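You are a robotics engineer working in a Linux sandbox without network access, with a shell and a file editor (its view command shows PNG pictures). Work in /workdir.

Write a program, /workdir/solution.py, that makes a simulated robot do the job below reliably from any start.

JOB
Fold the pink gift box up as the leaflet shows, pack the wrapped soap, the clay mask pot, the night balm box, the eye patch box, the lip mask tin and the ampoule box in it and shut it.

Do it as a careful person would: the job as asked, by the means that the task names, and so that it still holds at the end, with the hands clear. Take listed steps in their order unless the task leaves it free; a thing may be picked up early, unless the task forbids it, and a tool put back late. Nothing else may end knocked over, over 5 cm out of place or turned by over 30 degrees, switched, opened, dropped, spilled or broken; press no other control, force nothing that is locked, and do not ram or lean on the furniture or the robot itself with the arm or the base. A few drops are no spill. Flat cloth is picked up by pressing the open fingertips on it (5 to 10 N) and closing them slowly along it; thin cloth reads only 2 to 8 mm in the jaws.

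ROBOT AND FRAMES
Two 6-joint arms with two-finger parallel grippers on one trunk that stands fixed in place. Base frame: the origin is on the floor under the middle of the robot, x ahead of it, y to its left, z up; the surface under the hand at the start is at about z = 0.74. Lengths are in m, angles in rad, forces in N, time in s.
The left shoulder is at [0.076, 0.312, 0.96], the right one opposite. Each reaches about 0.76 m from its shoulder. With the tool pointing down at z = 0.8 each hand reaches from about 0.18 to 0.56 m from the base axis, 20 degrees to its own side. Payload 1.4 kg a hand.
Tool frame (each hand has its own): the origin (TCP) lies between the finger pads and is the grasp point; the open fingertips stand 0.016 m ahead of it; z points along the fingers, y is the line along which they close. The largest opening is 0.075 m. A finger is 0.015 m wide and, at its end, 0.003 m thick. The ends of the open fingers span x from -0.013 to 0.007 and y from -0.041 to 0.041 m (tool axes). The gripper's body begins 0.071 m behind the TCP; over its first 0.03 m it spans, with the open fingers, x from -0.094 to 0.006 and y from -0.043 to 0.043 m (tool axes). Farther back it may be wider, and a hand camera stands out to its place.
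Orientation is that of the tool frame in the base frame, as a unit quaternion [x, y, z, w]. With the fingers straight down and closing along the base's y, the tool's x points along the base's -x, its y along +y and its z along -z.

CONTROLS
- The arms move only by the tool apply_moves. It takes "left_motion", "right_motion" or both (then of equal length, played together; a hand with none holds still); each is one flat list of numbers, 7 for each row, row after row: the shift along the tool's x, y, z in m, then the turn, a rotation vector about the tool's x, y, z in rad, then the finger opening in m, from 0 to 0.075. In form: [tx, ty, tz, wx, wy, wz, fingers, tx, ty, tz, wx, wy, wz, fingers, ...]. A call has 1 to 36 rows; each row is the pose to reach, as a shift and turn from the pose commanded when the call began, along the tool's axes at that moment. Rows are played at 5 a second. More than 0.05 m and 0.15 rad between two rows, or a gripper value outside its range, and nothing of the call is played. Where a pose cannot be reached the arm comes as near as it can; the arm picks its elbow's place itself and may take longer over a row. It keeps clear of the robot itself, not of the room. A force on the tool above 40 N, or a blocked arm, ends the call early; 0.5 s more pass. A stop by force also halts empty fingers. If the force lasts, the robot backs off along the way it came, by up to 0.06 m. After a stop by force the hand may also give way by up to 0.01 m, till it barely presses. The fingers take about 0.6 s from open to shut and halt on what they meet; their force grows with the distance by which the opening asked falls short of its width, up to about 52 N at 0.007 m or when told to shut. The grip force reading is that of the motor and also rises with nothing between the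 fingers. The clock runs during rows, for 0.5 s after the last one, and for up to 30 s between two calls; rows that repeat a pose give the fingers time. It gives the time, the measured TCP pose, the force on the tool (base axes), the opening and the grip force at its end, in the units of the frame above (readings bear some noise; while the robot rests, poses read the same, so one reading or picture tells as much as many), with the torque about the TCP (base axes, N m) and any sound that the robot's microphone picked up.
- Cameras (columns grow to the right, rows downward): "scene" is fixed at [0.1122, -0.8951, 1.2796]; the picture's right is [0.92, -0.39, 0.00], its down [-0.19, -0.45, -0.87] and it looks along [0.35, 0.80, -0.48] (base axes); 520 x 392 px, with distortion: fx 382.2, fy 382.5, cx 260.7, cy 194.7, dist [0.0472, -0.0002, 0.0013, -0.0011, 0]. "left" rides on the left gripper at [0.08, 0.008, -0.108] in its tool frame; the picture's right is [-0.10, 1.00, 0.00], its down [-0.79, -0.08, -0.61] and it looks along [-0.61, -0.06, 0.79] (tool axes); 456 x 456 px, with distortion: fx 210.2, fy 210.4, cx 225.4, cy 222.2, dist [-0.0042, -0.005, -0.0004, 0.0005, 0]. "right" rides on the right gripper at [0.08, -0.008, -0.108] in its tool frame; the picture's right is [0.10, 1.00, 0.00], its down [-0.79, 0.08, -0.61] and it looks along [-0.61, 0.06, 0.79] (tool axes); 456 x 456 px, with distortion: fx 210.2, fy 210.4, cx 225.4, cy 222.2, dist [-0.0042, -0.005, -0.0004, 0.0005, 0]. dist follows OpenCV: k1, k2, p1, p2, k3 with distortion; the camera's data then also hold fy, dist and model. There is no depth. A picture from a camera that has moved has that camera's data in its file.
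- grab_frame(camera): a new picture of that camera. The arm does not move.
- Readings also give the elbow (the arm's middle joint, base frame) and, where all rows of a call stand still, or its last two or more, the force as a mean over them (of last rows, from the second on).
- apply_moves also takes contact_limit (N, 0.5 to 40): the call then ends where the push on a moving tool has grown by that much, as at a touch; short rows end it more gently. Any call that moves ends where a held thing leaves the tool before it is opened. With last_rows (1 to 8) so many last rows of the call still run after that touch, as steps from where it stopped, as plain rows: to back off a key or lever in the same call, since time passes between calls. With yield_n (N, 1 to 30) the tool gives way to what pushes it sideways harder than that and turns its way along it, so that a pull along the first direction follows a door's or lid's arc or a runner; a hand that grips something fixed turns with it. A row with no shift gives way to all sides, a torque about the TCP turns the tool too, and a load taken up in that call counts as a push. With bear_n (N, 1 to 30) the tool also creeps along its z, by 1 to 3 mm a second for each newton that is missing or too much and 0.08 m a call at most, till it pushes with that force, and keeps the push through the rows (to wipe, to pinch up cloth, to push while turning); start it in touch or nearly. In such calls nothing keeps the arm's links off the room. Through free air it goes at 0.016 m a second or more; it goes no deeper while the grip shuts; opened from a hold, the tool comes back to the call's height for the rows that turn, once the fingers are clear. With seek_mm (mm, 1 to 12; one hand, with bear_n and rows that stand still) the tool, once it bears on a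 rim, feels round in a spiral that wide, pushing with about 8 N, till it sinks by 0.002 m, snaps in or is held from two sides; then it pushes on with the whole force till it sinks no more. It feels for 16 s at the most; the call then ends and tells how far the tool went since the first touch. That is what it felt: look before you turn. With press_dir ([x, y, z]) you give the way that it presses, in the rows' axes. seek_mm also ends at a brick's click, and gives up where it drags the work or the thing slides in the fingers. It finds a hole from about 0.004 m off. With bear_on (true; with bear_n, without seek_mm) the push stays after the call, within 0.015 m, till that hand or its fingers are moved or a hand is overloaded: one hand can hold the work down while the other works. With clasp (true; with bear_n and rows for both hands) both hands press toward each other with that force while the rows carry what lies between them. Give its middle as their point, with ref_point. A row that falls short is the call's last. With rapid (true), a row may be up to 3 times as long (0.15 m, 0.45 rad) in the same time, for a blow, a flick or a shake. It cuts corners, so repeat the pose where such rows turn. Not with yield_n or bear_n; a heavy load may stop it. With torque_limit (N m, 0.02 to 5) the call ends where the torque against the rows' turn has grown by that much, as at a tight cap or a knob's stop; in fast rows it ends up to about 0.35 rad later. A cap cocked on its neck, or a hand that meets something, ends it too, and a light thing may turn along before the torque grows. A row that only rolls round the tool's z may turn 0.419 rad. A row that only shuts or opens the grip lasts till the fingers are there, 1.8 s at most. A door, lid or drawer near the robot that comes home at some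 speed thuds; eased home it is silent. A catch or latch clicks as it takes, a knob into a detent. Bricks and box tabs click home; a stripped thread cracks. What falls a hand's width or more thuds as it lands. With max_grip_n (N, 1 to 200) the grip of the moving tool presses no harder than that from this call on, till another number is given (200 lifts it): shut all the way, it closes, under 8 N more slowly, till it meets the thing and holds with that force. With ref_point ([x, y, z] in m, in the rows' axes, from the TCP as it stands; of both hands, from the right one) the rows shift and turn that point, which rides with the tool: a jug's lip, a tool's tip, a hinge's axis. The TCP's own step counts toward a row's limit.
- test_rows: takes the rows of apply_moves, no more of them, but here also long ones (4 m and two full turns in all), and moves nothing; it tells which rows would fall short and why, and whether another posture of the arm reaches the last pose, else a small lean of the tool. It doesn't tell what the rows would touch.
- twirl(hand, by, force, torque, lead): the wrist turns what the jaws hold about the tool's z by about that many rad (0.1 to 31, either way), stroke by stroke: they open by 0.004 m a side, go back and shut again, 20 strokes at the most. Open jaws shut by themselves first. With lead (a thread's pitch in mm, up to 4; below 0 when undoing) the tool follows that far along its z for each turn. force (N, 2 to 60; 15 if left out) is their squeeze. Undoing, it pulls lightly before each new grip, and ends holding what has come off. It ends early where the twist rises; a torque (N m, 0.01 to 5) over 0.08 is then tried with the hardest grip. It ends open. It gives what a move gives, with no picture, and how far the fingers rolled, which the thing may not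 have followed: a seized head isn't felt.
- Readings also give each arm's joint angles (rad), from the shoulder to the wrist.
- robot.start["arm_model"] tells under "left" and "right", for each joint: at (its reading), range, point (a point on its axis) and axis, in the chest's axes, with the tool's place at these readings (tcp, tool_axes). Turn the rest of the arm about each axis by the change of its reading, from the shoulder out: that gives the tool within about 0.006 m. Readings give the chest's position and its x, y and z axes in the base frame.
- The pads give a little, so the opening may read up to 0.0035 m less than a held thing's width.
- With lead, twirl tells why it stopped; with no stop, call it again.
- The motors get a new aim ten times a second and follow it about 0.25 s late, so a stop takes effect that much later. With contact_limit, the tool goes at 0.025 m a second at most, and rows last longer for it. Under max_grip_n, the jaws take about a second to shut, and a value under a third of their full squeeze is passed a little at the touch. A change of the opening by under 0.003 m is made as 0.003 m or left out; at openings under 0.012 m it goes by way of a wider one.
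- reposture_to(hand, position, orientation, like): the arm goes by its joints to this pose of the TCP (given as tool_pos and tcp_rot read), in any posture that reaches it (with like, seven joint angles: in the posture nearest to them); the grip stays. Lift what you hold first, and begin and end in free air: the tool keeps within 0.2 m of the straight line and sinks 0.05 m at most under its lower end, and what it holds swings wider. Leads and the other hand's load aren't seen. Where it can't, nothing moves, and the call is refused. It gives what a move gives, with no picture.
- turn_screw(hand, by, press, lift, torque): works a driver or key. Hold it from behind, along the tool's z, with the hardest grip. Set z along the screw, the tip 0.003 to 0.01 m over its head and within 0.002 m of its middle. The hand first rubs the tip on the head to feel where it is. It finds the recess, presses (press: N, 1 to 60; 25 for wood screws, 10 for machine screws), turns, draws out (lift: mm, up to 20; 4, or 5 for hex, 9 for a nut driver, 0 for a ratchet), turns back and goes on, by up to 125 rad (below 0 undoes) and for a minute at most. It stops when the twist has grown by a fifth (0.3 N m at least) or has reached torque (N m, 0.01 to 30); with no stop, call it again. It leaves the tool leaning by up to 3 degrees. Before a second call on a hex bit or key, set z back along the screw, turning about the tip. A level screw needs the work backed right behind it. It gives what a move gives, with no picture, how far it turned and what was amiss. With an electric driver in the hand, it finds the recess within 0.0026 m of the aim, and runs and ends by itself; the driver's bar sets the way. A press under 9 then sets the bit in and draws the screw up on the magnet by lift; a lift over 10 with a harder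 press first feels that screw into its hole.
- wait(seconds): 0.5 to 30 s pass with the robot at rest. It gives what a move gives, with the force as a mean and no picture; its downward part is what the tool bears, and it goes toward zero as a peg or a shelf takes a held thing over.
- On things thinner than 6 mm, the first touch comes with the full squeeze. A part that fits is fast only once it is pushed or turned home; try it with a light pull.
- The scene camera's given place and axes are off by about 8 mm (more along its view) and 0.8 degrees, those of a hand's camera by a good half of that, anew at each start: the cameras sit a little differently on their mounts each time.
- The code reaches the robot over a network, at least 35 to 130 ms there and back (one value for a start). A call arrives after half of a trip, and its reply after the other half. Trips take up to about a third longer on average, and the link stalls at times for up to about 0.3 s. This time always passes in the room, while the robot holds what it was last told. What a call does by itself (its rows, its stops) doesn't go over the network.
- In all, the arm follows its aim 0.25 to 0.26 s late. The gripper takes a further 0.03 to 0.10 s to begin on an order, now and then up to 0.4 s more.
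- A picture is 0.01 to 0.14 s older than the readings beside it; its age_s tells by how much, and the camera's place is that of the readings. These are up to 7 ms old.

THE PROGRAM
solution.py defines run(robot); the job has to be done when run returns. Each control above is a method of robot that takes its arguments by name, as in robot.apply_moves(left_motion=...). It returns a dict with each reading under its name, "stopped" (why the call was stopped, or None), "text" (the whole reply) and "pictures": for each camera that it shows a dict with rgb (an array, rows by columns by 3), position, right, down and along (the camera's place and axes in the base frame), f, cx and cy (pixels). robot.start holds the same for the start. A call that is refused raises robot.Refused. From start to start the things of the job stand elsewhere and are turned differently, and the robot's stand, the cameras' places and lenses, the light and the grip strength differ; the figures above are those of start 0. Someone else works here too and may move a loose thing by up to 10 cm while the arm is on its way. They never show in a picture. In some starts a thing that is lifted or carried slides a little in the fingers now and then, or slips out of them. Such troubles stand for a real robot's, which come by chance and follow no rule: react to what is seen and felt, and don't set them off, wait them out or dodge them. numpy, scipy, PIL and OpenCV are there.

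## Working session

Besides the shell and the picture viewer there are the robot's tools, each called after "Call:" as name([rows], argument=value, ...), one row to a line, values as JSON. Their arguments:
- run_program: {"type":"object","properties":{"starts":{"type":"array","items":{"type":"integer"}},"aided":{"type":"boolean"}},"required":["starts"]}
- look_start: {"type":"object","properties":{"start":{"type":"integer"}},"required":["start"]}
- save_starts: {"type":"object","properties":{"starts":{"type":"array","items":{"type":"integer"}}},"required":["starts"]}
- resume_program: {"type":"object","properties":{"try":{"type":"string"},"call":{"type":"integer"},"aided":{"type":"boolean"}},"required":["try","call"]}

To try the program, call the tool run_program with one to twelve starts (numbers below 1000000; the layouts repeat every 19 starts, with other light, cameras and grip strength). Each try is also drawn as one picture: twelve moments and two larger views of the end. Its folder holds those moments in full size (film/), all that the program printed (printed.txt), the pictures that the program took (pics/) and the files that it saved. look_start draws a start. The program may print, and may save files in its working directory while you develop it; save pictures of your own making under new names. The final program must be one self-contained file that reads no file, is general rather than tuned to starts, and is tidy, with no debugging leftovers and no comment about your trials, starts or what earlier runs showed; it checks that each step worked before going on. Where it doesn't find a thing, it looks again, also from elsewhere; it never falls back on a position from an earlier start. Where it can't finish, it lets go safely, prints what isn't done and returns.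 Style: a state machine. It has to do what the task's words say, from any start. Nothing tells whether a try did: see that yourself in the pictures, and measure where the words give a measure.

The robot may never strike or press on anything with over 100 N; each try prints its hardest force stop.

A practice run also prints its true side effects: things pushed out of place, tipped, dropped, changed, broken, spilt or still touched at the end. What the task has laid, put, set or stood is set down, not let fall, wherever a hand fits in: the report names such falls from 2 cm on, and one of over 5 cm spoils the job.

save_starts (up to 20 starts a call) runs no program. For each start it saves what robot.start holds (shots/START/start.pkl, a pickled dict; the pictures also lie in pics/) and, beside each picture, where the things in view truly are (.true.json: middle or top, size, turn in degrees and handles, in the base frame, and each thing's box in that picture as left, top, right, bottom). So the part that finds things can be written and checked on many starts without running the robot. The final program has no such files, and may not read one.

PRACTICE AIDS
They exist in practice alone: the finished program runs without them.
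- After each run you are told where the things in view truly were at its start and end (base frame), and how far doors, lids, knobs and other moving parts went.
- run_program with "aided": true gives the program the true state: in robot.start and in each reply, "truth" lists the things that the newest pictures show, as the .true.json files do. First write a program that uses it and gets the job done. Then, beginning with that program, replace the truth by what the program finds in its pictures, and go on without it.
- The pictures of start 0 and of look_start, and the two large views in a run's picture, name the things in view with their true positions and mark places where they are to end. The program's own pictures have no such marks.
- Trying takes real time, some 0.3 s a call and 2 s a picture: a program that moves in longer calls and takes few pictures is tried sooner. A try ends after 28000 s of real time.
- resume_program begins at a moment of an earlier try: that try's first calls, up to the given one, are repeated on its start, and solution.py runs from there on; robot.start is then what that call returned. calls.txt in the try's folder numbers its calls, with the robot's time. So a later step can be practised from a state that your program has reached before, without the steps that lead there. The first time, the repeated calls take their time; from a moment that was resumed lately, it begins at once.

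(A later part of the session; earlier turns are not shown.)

```bash
cd /workdir; sed -n '/^#179/,/^#188/p' runs/070_start0/log.txt | cut -c1-150 | head -20; grep -m3 -B3 "SHORT" runs/070_start3/log.txt | cut -c1-150 | head; grep -m1 -B8 "SHORT" runs/070_start7/log.txt | cut -c1-150 | head -12; ls runs/070_start0/film
```

```text
#179 LOOK good True 0.56 at 0.407 -0.218 5 err [ 0.7  0.6 -0.2] near 90/90 far 84/82 nfe 86/80 ffe -4/-3 nbe -15/-16 fbe -4/-4? 0.2s
#179 STROKE Fork ['far front ear'] (1, 5)
#180   travel<fly l tip [330 -55  77] err [-3  4 -4] w 0.0 g 36 F [-1  2  2] [406 -217 0 y5 t0] near=90 far=82 nfe=80 ffe=-3
#181   touch<bear l tip [331 -55   8] err [-2  4 -5] w 0.0 g 36 F [0 1 3] [406 -217 0 y5 t0] near=90 far=82 nfe=80 ffe=-3
#182   settle<touch l tip [334 -61  12] err [ 1 -2 -1] w 0.0 g 36 F [-2  2  0] [406 -217 0 y5 t0] near=90 far=82 nfe=80 ffe=-3
#183   settle<touch l tip [335 -60  12] err [ 1 -1 -1] w 0.0 g 36 F [ 1  0 -2] [406 -217 0 y5 t0] near=90 far=82 nfe=80 ffe=-3
#184   touch<bear l tip [332 -58   3] err [-1  1  0] w 0.0 g 36 F [0 0 3] [406 -217 0 y5 t0] near=90 far=82 nfe=80 ffe=-3
#185   bear<pin l tip [329 -51  -4] err [ 19 -27  22] w 0.0 g 36 F [-2  3 12] [406 -217 0 y5 t0] near=90 far=82 nfe=80 ffe=-3
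#185 SHORT n: row 10 (row 10: the arm would meet the robot's body; short by 0.007 m and 0.017 rad)
#185 PRINT fold the ears in: the left hand was stopped: out of reach
#186   back_out<let_go l tip [329 -59   0] err [ 1 -7  4] w 19.5 g 0 F [-1  0 11] [406 -217 0 y5 t0] near=90 far=82 nfe=80 ffe=-3
#187   back_out<let_go l tip [329 -59   0] err [ 10 -15 -41] w 19.5 g 0 F [-1  0 13] [406 -217 0 y5 t0] near=90 far=82 nfe=80 ffe=-3
#187 SHORT n: row 1 (row 1: the arm would meet the robot's body; short by 0.023 m and 0.0 rad)
#188   back_out<let_go l tip [329 -66   5] err [ 0 -7  5] w 38.5 g 0 F [-3 -3 13] [406 -217 0 y5 t0] near=90 far=82 nfe=80 ffe=-3
#219   touch<bear l tip [ 319 -156    4] err [ 2 -5  4] w 0.0 g 42 F [-3  5  7] [421 -307 0 y15 t0] near=90 far=81 nfe=78 ffe=-1 nbe=-17
#220   touch<bear l tip [ 321 -158    4] err [ 4 -6  6] w 0.0 g 42 F [-4  6  8] [422 -308 0 y15 t0] near=90 far=81 nfe=78 ffe=-1 nbe=-17
#221   bear<pin l tip [ 321 -156    2] err [ 22 -43  32] w 0.0 g 42 F [-2  1  9] [422 -309 0 y15 t0] near=90 far=81 nfe=78 ffe=-1 nbe=-17
#221 SHORT n: row 7 (row 7: the arm would meet the robot's body; short by 0.006 m and 0.017 rad)
#221 PRINT fold the ears in: the left hand was stopped: out of reach
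#222   back_out<let_go l tip [ 319 -163    6] err [-2 -7  4] w 19.4 g 0 F [-2  0  9] [422 -308 0 y15 t0] near=90 far=81 nfe=78 ffe=-1 nbe=-17
#223   back_out<let_go l tip [ 319 -163    6] err [  6 -17 -41] w 19.4 g 0 F [-2 -1 10] [422 -308 0 y15 t0] near=90 far=81 nfe=78 ffe=-1 nbe=-17
#223 SHORT n: row 1 (row 1: the arm would meet the robot's body; short by 0.024 m and 0.0 rad)
#224   back_out<let_go l tip [ 318 -169   11] err [-1 -6  5] w 38.8 g 0 F [-1 -4 10] [422 -308 0 y15 t0] near=90 far=81 nfe=78 ffe=-1 nbe=-17
#225   back_out<let_go l tip [ 318 -169   11] err [  7 -16 -40] w 38.8 g 0 F [ 0 -4 10] [422 -308 0 y15 t0] near=90 far=81 nfe=78 ffe=-1 nbe=-17
#476   play<perform r tip [ 450 -230   27] err [ 0 -1 -3] w 1.8 g 8 F [-1  1  0] [410 -313 0 y10 t0] near=87 far=79 nfe=78 ffe=86 fbe=-3
#477   play<perform r tip [ 443 -230   19] err [ 2  0 -3] w 1.9 g 4 F [-4 -1 -1] [410 -313 0 y10 t0] near=87 far=92 nfe=78 ffe=86 fbe=-3
#478   play<perform r tip [ 442 -231   18] err [ 1  0 -3] w 25.0 g 0 F [2 0 0] [410 -313 0 y10 t0] near=87 far=82 nfe=78 ffe=80 fbe=-3
#479   play<perform r tip [ 445 -231   83] err [ 4  0 -8] w 25.0 g 0 F [ 1  0 -2] [410 -313 0 y10 t0] near=87 far=82 nfe=78 ffe=80 fbe=-3
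#480   lift_off<unpin l tip [ 321 -160   22] err [ 1  0 -2] w 0.0 g 40 F [ 1 -5 -3] [410 -313 0 y10 t0] near=87 far=82 nfe=78 ffe=80 fbe=-3
#481   unpin<perform l tip [ 322 -164   85] err [ 3 -4 -4] w 0.0 g 39 F [ 0  0 -2] [410 -313 0 y10 t0] near=87 far=82 nfe=78 ffe=80 fbe=-3
#481 TURN ears 2 t=612
#482   rise<park l tip [ 321 -160   85] err [  1   1 -15] w 0.0 g 39 F [ 0 -2 -2] [410 -313 0 y10 t0] near=87 far=82 nfe=78 ffe=80 fbe=-3
#482 SHORT n: row 1 (row 1: the arm would meet the other arm; short by 0.011 m and 0.0 rad)
00_0s.png
01_30s.png
02_46s.png
03_78s.png
04_98s.png
05_130s.png
06_154s.png
07_207s.png
08_246s.png
09_315s.png
10_370s.png
11_413s.png
```

View /workdir/runs/070_start0/film.png

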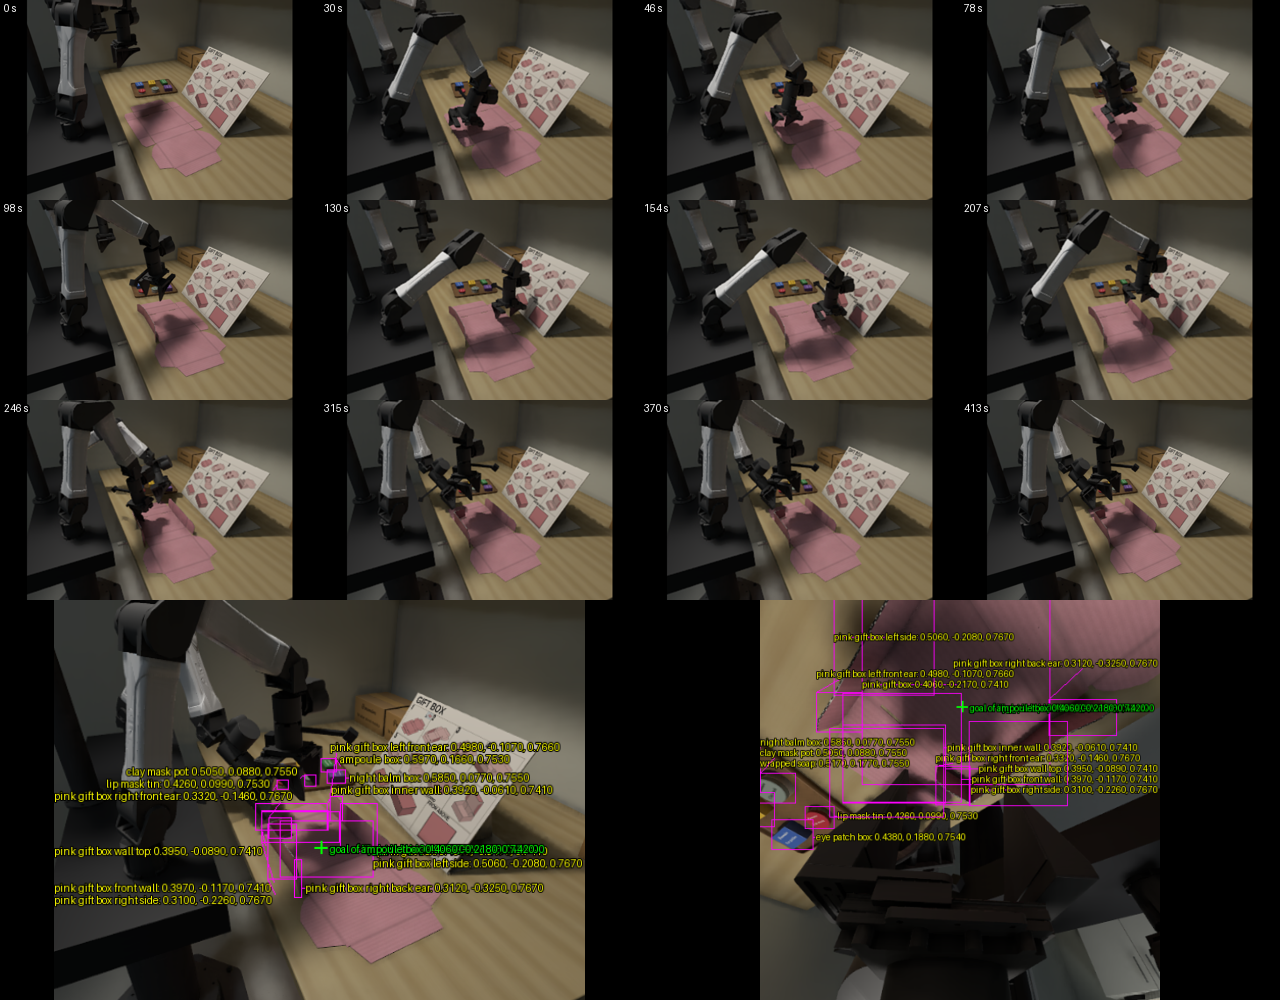

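```bash
cd /workdir; cat > dev/sum.sh <<'E'
#!/bin/bash
# sum.sh RUN [pattern]  compact log of each start
for d in /workdir/runs/$1*; do echo "== $(basename $d)"; grep -v " tip \[" $d/log.txt | grep -v "GLANCE good" | sed -e 's/np\.\(int\|float\)64//g' -e 's/ good True//' -e 's/ at 0\./ ./' -e 's/(the readings.*//' -e 's/ [0-9.]*s$//' | awk '/STROKE/{k=$0; sub(/^#[0-9]+ /,"",k); if(k==pk)next; pk=k; np=0} /TURN/{pk=""; t=$0; next} /PRINT/{np++} np>2&&!/FIN/{next} {if(t!=""){split(t,a," "); printf "[%s %s %s] ",a[1],substr(a[3],1,5) a[4],a[5]; t=""} print}' | grep -E "${2:-.}" | cut -c1-${W:-190}; done
E
dev/sum.sh 070_start1; dev/sum.sh 070_start8
```

```text
== 070_start1
[#0 surve0 t=0] #0 LOOK 0.55 .407 -0.147 0 err [-10.4  -4.2   0.5] 
#3 LOOK 0.53 .415 -0.144 0 err [-1.7 -1.1  0.2] 
[#8 sides0 t=8] #8 NOROOM
#8 SLIDE [ 0.415 -0.144  0.161] -> [ 0.475 -0.144  0.161] drag
#21 LOOK 0.66 .465 -0.147 -2 err [-1.5 -1.6 -0.4] 
#21 STROKE Claw ['near'] (-1, (-8), 34, 1.0)
[#37 sides1 t=44] #40 LOOK 0.74 .467 -0.146 -3 err [-0.4 -1.1 -0.7] near 12/12
#40 STROKE Scoop ['near'] (-1, 15, 0)
[#58 sides2 t=80] #63 LOOK 0.61 .469 -0.146 -1 err [-1.7  0.3 -0.2] near 87/84 nfe -9/-12 nbe -10/-12
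#63 SLIDE [ 0.469 -0.146 -1.232] -> [ 0.409 -0.176 -9.233] haul
#72 LOOK 0.57 .411 -0.174 -8 err [-1.7 -0.2 -0.4] near 87/84 nfe -10/-12 nbe -11/-12
#72 STROKE Claw ['far'] (-1, (8), 42, 1.15)
[#97 sides3 t=135] #100 LOOK 0.64 .421 -0.174 -9 err [-1.7  1.1 -0.5] near 83/84 nfe -9/-12? nbe -10/-12
#100 STROKE Claw ['far'] (-1, (8), 42, 1.15)
[#125 sides4 t=167] #128 LOOK 0.59 .430 -0.176 -11 err [-0.6  1.4 -0.6] near 83/83 nfe -9/-12? nbe -11/-12
#128 STROKE Claw ['far'] (-1, (8), 42, 1.15)
[#153 sides5 t=199] #156 LOOK 0.58 .434 -0.176 -11 err [-1.3  0.9 -0.3] near 84/83 nfe -9/-12? nbe -10/-12
#156 STROKE Claw ['far'] (-1, (8), 42, 1.15)
[#182 sides6 t=232] #185 LOOK 0.59 .444 -0.179 -12 err [-0.9  1.1 -0.2] near 85/83 nfe -9/-12? nbe -12/-12
#185 SLIDE [  0.444  -0.179 -12.195] -> [  0.414  -0.179 -12.195] haul
#195 LOOK 0.61 .420 -0.179 -11 err [ 1.1  0.8 -0.5] near 86/84 nfe -9/-12 nbe -12/-12
#195 STROKE Claw ['far'] (-1, (8), 42, 1.15)
[#220 sides7 t=284] #223 LOOK 0.60 .423 -0.177 -13 err [-0.7  0.7 -0.3] near 87/84 fw 3/0? nfe -9/-12? nbe -12/-12
#223 STROKE Claw ['far'] (-1, (8), 42, 1.15)
[#248 sides8 t=316] #251 LOOK 0.59 .436 -0.181 -14 err [-1.2  0.6 -0.5] near 85/83 fw 3/0? nfe -9/-12? nbe -10/-12
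#251 STROKE Claw ['far'] (-1, (8), 42, 1.15)
[#276 sides9 t=347] #279 LOOK 0.58 .445 -0.184 -15 err [-1.5  1.4 -0.4] near 86/83 fw 3/0? nfe -10/-12? nbe -12/-12
#279 STROKE Claw ['far'] (-1, (8), 42, 1.15)
[#305 sides10 t=379] #308 LOOK 0.62 .456 -0.188 -17 err [-1.3  0.7 -0.7] near 88/83 fw 3/0? nfe -10/-12? nbe -13/-12
#308 SLIDE [  0.456  -0.188 -16.728] -> [  0.426  -0.218 -16.728] haul
#317 LOOK 0.56 .426 -0.218 -17 err [-0.7  0.4 -0.6] near 88/84 fw 3/0? nfe -10/-12 nbe -12/-12
#317 STROKE Claw ['far'] (-1, (8), 42, 1.15)
[#343 sides11 t=432] #346 LOOK 0.57 .432 -0.220 -17 err [-1.1  0.6 -0.1] near 87/84 fw 3/0? nfe -10/-12? nbe -12/-12
#346 STROKE Claw ['far'] (-1, (8), 42, 1.15)
[#372 sides12 t=463] #375 LOOK 0.59 .423 -0.217 -17 err [-0.4  0.8  0.1] near 86/83 fw 3/0? nfe -10/-12? nbe -12/-12
#375 STROKE Claw ['far'] (-1, (8), 42, 1.15)
[#400 sides13 t=495] #403 LOOK 0.59 .435 -0.222 -18 err [-0.4  1.4  0. ] near 86/83 fw 3/0? nfe -10/-12? nbe -12/-12
#403 STROKE Claw ['far'] (-1, (8), 42, 1.15)
[#428 sides14 t=526] #431 LOOK 0.63 .445 -0.224 -20 err [-1.   0.6 -0.5] near 86/83 fw 3/0? nfe -10/-12? nbe -11/-12
#431 STROKE Claw ['far'] (-1, (8), 42, 1.15)
[#457 sides15 t=559] #460 LOOK 0.56 .447 -0.223 -21 err [-0.4  0.6 -0.7] near 87/83 fw 3/0? nfe -9/-12? nbe -13/-12
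#460 STROKE Claw ['far'] (-1, (8), 42, 1.15)
[#485 sides16 t=590] #488 LOOK 0.54 .453 -0.226 -22 err [-1.5  0.8 -0.6] near 87/83 fw 3/0? nfe -8/-12? nbe -13/-12
#488 STROKE Claw ['far'] (-1, (8), 42, 1.15)
[#514 sides17 t=623] #517 LOOK 0.56 .465 -0.231 -23 err [-1.   0.7  0. ] near 87/83 fw 3/0? nfe -8/-12? nbe -12/-12
#517 SLIDE [  0.465  -0.231 -22.974] -> [  0.435  -0.261 -22.974] haul
#526 LOOK 0.57 .437 -0.261 -23 err [-1.   0.1 -0.9] near 88/84 fw 3/0? nfe -11/-12 nbe -12/-12
#526 STROKE Claw ['far'] (-1, (8), 42, 1.15)
[#551 sides18 t=677] #554 LOOK 0.55 .449 -0.267 -24 err [-0.5  0.1 -0. ] near 87/84 fw 3/0? nfe -10/-12? nbe -12/-12
#554 STROKE Claw ['far'] (-1, (8), 42, 1.15)
[#571 sides19 t=701] #574 LOOK 0.47 .452 -0.269 -24 err [-0.8  0.2 -0.3] near 86/84 far 14/13 fw 3/0? nfe -9/-12? nbe -11/-12
#574 STROKE Scoop ['far'] (-1, 7, 15)
[#592 sides20 t=740] #597 LOOK 0.46 .454 -0.270 -25 err [-0.9  0.4 -0.5] near 87/84 far 82/81 fw 3/0? nfe -10/-11? nbe -11/-12
[#597 ears0 t=748] #597 SLIDE [  0.454  -0.27  -24.508] -> [ 0.409 -0.24  -0.506] haul
#609 LOOK 0.55 .409 -0.237 -1 err [0.  0.7 0.2] near 86/84 far 82/81 fw 3/0? nfe -9/-11? nbe -11/-12?
#609 STROKE Fork ['near front ear'] (-1, 12)
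[#632 ears1 t=817] #637 LOOK 0.58 .409 -0.239 -1 err [ 1.4  0.1 -0.4] near 83/85 far 84/81 fw 3/0? nfe 79/78 ffe -3/-1 nbe -12/-12
#637 STROKE Fork ['far front ear'] (1, 5)
#648 GLANCE BAD False 0.35 .409 -0.239 -1 err [-2.6  7.1 -0.4] near 83/85 far 84/80 fw 3/0? nfe 79/78 ffe -3/-1 nbe -12/-12?
[#659 ears2 t=867] #664 LOOK 0.51 .412 -0.245 -1 err [-0.9 -0.4 -0.2] near 82/85 far 82/81 fw 3/0? nfe 78/78 ffe 82/81 nbe -10/-12?
#664 STROKE Fork ['near back ear'] (-1, 5)
#677 END Enough('time')
#677 FIN t=904 [413 -243 0 y-1 t0] near=81 ffe=81 nbe=142
== 070_start8
[#0 surve0 t=0] #0 LOOK 0.64 .495 -0.123 -22 err [ 5.5 -2.4  0.6] 
#3 LOOK 0.58 .491 -0.119 -22 err [2.2 2.1 0.9] 
[#8 sides0 t=17] #8 NOROOM
#8 STROKE Claw ['near'] (-1, (-8), 34, 1.0)
[#24 sides1 t=36] #27 LOOK 0.63 .489 -0.116 -22 err [ 1.9  4.1 -0.3] near 4/3
#27 NOROOM
#27 STROKE Claw ['near'] (-1, (-8), 34, 1.0)
[#44 sides2 t=58] #47 LOOK 0.65 .492 -0.118 -23 err [2.2 3.5 0.4] near 19/18
#47 STROKE Scoop ['near'] (-1, 15, 15)
[#65 sides3 t=95] #70 LOOK 0.56 .494 -0.121 -23 err [3.9 0.4 0.3] near 82/84 nfe -6/-10 nbe -8/-10
#70 SLIDE [  0.494  -0.121 -22.699] -> [  0.419  -0.181 -14.698] haul
#80 LOOK 0.46 .425 -0.184 -16 err [ 5.5 -0.  -0.2] near 81/82 nfe -6/-10 nbe -8/-10
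#80 STROKE Claw ['far'] (-1, (8), 42, 1.15)
[#97 sides4 t=146] #100 LOOK 0.50 .422 -0.183 -16 err [ 1.1  1.8 -0.1] near 85/82 far 4/4 nfe -8/-10? nbe -10/-10
#100 STROKE Claw ['far'] (-1, (8), 42, 1.15)
[#125 sides5 t=176] #128 LOOK 0.50 .427 -0.185 -16 err [1.2 1.6 0.6] near 85/82 far 3/4 nfe -8/-10? nbe -10/-10
#128 STROKE Claw ['far'] (-1, (8), 42, 1.15)
[#153 sides6 t=206] #156 LOOK 0.50 .436 -0.188 -17 err [1.3 1.6 0.5] near 85/82 far 3/4 nfe -8/-10? nbe -9/-10
#156 STROKE Claw ['far'] (-1, (8), 42, 1.15)
[#172 sides7 t=227] #175 LOOK 0.51 .441 -0.190 -18 err [1.2 1.8 0. ] near 85/82 far 5/5 nfe -8/-10? nbe -9/-10
#175 STROKE Claw ['far'] (-1, (8), 42, 1.15)
[#199 sides8 t=256] #202 LOOK 0.50 .451 -0.194 -19 err [ 1.1  2.5 -0.1] near 85/82 far 5/5 nfe -9/-10? nbe -10/-10
#202 STROKE Claw ['far'] (-1, (8), 42, 1.15)
[#226 sides9 t=286] #229 LOOK 0.52 .464 -0.199 -20 err [1.7 0.9 0.5] near 84/82 far 5/5 nfe -9/-10? nbe -10/-10
#229 SLIDE [  0.464  -0.199 -20.452] -> [  0.434  -0.229 -20.452] haul
#238 LOOK 0.54 .435 -0.233 -21 err [ 5.5 -1.4 -0.3] near 85/84 far 4/5 nfe -8/-10 nbe -10/-10
#238 STROKE Claw ['far'] (-1, (8), 42, 1.15)
[#262 sides10 t=336] #265 LOOK 0.49 .443 -0.236 -22 err [ 1.5  0.6 -0.2] near 87/84 far 5/5 nfe -8/-10? nbe -10/-10
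#265 STROKE Claw ['far'] (-1, (8), 42, 1.15)
[#289 sides11 t=366] #292 LOOK 0.48 .457 -0.242 -24 err [1.7 1.9 0.5] near 86/83 far 5/5 nfe -9/-10? nbe -10/-10
#292 STROKE Claw ['far'] (-1, (8), 42, 1.15)
[#316 sides12 t=395] #319 LOOK 0.47 .463 -0.245 -23 err [2.4 1.1 0.6] near 86/83 far 5/4 nfe -9/-10? nbe -10/-10
#319 SLIDE [  0.463  -0.245 -23.385] -> [  0.433  -0.245 -23.385] haul
#328 LOOK 0.51 .435 -0.249 -23 err [ 4.9 -1.  -0.4] near 86/84 far 4/4 nfe -9/-10 nbe -10/-10
#328 STROKE Claw ['far'] (-1, (8), 42, 1.15)
[#343 sides13 t=434] #346 LOOK 0.48 .438 -0.249 -24 err [1.3 1.8 0.5] near 87/84 far 6/7 nfe -9/-10? nbe -10/-10
#346 STROKE Claw ['far'] (-1, (8), 42, 1.15)
[#363 sides14 t=456] #366 LOOK 0.47 .437 -0.250 -24 err [1.9 1.2 0.4] near 87/84 far 18/18 nfe -9/-10? nbe -10/-10
#366 STROKE Scoop ['far'] (-1, 15, 15)
[#382 sides15 t=492] #387 LOOK 0.46 .438 -0.250 -24 err [2.5 1.5 0.3] near 87/84 far 85/83 nfe -9/-10? ffe -6/-6 nbe -10/-10 fbe -6/-6
[#387 ears0 t=500] #387 SLIDE [  0.438  -0.25  -23.683] -> [ 0.438 -0.25   0.319] haul
#396 LOOK 0.46 .440 -0.248 -1 err [3.  0.7 0. ] near 87/84 far 85/83 nfe -9/-10? ffe -6/-6 nbe -10/-10 fbe -6/-6
#396 STROKE Fork ['near front ear'] (-1, 12)
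[#419 ears1 t=565] #424 LOOK BAD True 0.53 .442 -0.251 -2 err [ 4.7 -0.4  0.2] near 83/85 far 86/83 nfe 89/79 ffe -6/-6 nbe -9/-10 fbe -7/-6?
#424 STROKE Fork ['far front ear'] (1, 5)
#434 GLANCE BAD False 0.36 .437 -0.251 -2 err [-3.  6.  0.] near 85/85 far 83/83 nfe 79/79 ffe -6/-6 nbe -10/-10 fbe -6/-6
[#445 ears2 t=614] #450 LOOK 0.41 .443 -0.257 -2 err [ 3.2  0.1 -0.1] near 87/85 far 85/83 nfe 79/79 ffe 81/79 nbe -11/-10? fbe -6/-6
#450 STROKE Fork ['near back ear'] (-1, 5)
#461 GLANCE BAD False 0.35 .443 -0.257 -2 err [ 3.2  0.1 -0.1] near 87/85 far 85/83? nfe 79/79 ffe 81/79 nbe -11/-10 fbe -6/-6?
[#472 ears3 t=667] #477 LOOK 0.46 .443 -0.257 -2 err [ 3.   0.4 -0.1] near 83/85 far 87/83 nfe 78/79 ffe 80/79? nbe 80/79 fbe -5/-6
#477 STROKE Squeeze ['near back ear'] (1, 0)
[#492 ears4 t=704] #497 LOOK BAD False 0.40 .443 -0.257 -2 err [  6.5 -11.2   2.6] near 83/85 far 87/83 nfe 78/79 ffe 80/79? nbe 77/79 fbe -5/-6
#497 STROKE Squeeze ['near back ear'] (1, 0)
#508 GLANCE BAD False 0.38 .437 -0.246 -5 err [0. 0. 0.] near 85/85 far 83/83? nfe 79/79 ffe 80/79 nbe 79/79 fbe -6/-6?
[#513 ears5 t=739] #518 LOOK 0.41 .438 -0.244 -5 err [ 2.2  1.7 -0.3] near 85/85 far 86/83 nfe 77/79 ffe 80/79? nbe 94/93 fbe -6/-6
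#518 STROKE Fork ['far back ear'] (1, 5)
#530 GLANCE BAD False 0.30 .438 -0.244 -5 err [ 2.2  1.7 -0.3] near 85/85 far 86/83 nfe 77/79 ffe 80/79 nbe 94/93? fbe -6/-6
[#541 ears6 t=792] #546 LOOK 0.43 .438 -0.246 -5 err [ 2.3  0.3 -0. ] near 86/85 far 85/84 nfe 78/79? ffe 81/79 nbe 95/93 fbe 79/80
#546 STROKE Squeeze ['far back ear'] (1, 0)
#558 GLANCE BAD False 0.37 .438 -0.246 -5 err [ 2.3  0.3 -0. ] near 86/85? far 85/84 nfe 78/79 ffe 81/79 nbe 95/93? fbe 79/80
[#563 ears7 t=831] #568 LOOK 0.43 .444 -0.237 -1 err [-0.6  0.8 -0.2] near 88/85 far 86/84 nfe 78/79? ffe 80/79 nbe 94/93 fbe 79/80
#568 STROKE Squeeze ['far back ear'] (1, 0)
[#584 ears8 t=870] #589 LOOK 0.49 .446 -0.237 -1 err [-0.1  1.4  0. ] near 88/85 far 84/83 nfe 76/79? ffe 80/79 nbe 94/93 fbe 92/94
#589 END Enough('until')
#589 FIN t=879 [446 -236 0 y-1 t0] near=85 far=83 ffe=79 nbe=93 fbe=94
```

```bash
cd /workdir; sed -n '/^#72 STROKE/,/^#97 /p' runs/070_start1/log.txt | grep " tip " | sed 's/near=.*nbe=-1[0-9]//' | cut -c1-130; echo; sed -n '/^#554 STROKE/,/^#571 /p' runs/070_start1/log.txt | grep " tip " | sed 's/near=.*nbe=-1[0-9]//' | cut -c1-130; grep -E "^#(77|78|79|8[0-9]|56[0-9]) " runs/070_start1/log.txt | grep -o "far=[0-9]*" | tr '\n' ' '
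```

```text
#73   travel<fly r tip [ 528 -189   72] err [-2 -2  1] w 74.5 g 0 F [-7  0  0] [413 -172 0 y-8 t0] 
#76   touch<play r tip [ 531 -188   14] err [-1 -1  3] w 74.5 g 0 F [-2 -1  2] [413 -172 0 y-8 t0] 
#77   settle<touch r tip [ 532 -187   11] err [0 0 0] w 74.5 g 0 F [0 0 3] [413 -172 0 y-8 t0] 
#78   touch<play r tip [ 532 -187    1] err [0 0 0] w 74.5 g 0 F [-1  0  2] [413 -172 0 y-8 t0] 
#79   touch<play r tip [ 532 -187    0] err [0 0 1] w 74.5 g 1 F [-8  0  3] [413 -172 0 y-8 t0] 
#80   touch<play r tip [ 532 -187    0] err [0 0 3] w 74.5 g 0 F [-7 -1  6] [413 -172 0 y-8 t0] 
#81   touch<play r tip [ 532 -186   -1] err [0 1 4] w 74.5 g 0 F [-7 -1  8] [413 -172 0 y-8 t0] 
#82   touch<play r tip [ 532 -185   -1] err [0 1 6] w 74.2 g 0 F [-7 -2 11] [413 -172 0 y-8 t0] 
#83   press<bite r tip [ 530 -187   -4] err [13 22 22] w 74.2 g 0 F [-5 -1 24] [413 -172 0 y-8 t0] 
#84   bite<play r tip [ 529 -188   -5] err [12 21 22] w 62.4 g 6 F [ 1 -1 22] [418 -173 0 y-8 t0] 
#85   bite<play r tip [ 532 -189   -5] err [15 20 21] w 74.8 g 0 F [ 2  0 22] [416 -173 0 y-8 t0] 
#86   press<bite r tip [ 533 -192   -6] err [14 21 24] w 74.5 g 0 F [-5 -1 26] [416 -173 0 y-8 t0] 
#87   bite<play r tip [ 534 -193   -5] err [15 20 25] w 62.1 g 5 F [ 1  0 21] [422 -173 0 y-9 t0] 
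#88   bite<play r tip [ 537 -193   -5] err [18 20 25] w 74.8 g 0 F [ 1  1 22] [421 -173 0 y-9 t0] 
#89   press<bite r tip [ 540 -196   -4] err [14 21 27] w 74.5 g 0 F [-4  1 24] [421 -173 0 y-9 t0] 
#90   bite<play r tip [ 542 -197   -6] err [16 20 25] w 62.6 g 4 F [ 2  2 20] [422 -173 0 y-9 t0] 
#91   bite<play r tip [ 546 -197   -5] err [20 20 26] w 74.5 g 0 F [-2  1 21] [420 -173 0 y-9 t0] 
#92   press<bite r tip [ 547 -199   -4] err [14 22 26] w 74.5 g 0 F [-5  3 21] [420 -173 0 y-9 t0] 
#93   bite<play r tip [ 547 -199   -4] err [14 22 27] w 61.3 g 4 F [ 0  2 19] [425 -173 0 y-9 t0] 
#94   bite<play r tip [ 551 -201   -4] err [17 20 26] w 74.8 g 0 F [ 0  2 20] [423 -173 0 y-9 t0] 
#95   press<bite r tip [ 552 -203   -3] err [13 22 28] w 74.5 g 0 F [-3  2 21] [423 -173 0 y-9 t0] 
#96   press<play r tip [ 552 -202   -1] err [ 6 10 13] w 74.8 g 0 F [6 1 7] [423 -173 0 y-9 t0] 
#97   play<perform r tip [ 555 -201   77] err [ 3  2 -4] w 75.1 g 0 F [ 1  0 -2] [423 -173 0 y-9 t0] 

#555   travel<fly r tip [ 559 -315   70] err [ 0 -3 -1] w 74.8 g 0 F [-2  0  0] [450 -265 0 y-24 t0] 
#558   touch<play r tip [ 559 -316   10] err [-2 -3 -1] w 74.8 g 0 F [-7  2  1] [450 -265 0 y-24 t0] 
#559   settle<touch r tip [ 563 -314   11] err [ 3 -1  0] w 74.8 g 0 F [-8  1  0] [450 -265 0 y-24 t0] 
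#560   settle<touch r tip [ 559 -312    8] err [-1  0 -3] w 74.8 g 0 F [ 5 -1  0] [450 -265 0 y-24 t0] 
#561   touch<play r tip [ 560 -312    2] err [-1  0  1] w 74.8 g 0 F [-3  0  2] [450 -265 0 y-24 t0] 
#562   touch<play r tip [ 559 -312    0] err [-1  0  1] w 74.8 g 0 F [-6  0  3] [450 -265 0 y-24 t0] 
#563   touch<play r tip [ 559 -312    0] err [-1  0  3] w 74.5 g 0 F [-3  0  4] [450 -265 0 y-24 t0] 
#564   touch<play r tip [ 559 -312   -1] err [-1  0  4] w 74.5 g 0 F [-5  0  8] [450 -265 0 y-24 t0] 
#565   press<bite r tip [ 557 -317   -5] err [18 15 22] w 74.2 g 0 F [-2  0 24] [450 -265 0 y-24 t0] 
#566   bite<play r tip [ 558 -317   -5] err [19 14 22] w 62.9 g 10 F [ 2  0 21] [455 -267 0 y-24 t0] 
#567   press<play r tip [ 556 -317   -3] err [19 20 24] w 62.6 g 8 F [ 1  0 24] [455 -267 0 y-24 t0] far=7
#568   press<play r tip [ 554 -316    5] err [34 15 28] w 59.1 g 8 F [-1  0 21] [455 -267 0 y-24 t0] far=24
#569   press<play r tip [ 551 -314   10] err [45  8 35] w 49.4 g 0 F [-1  0 18] [454 -267 0 y-24 t0] near=84 far=13
#570   press<play r tip [ 564 -320   19] err [21  3 19] w 74.5 g 0 F [-8  0 19] [454 -267 0 y-24 t0] far=13
#571   play<perform r tip [ 580 -327   77] err [10 -5 -1] w 75.1 g 0 F [-9  2  0] [454 -267 0 y-24 t0] far=13
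far=7 far=24 far=13 
```

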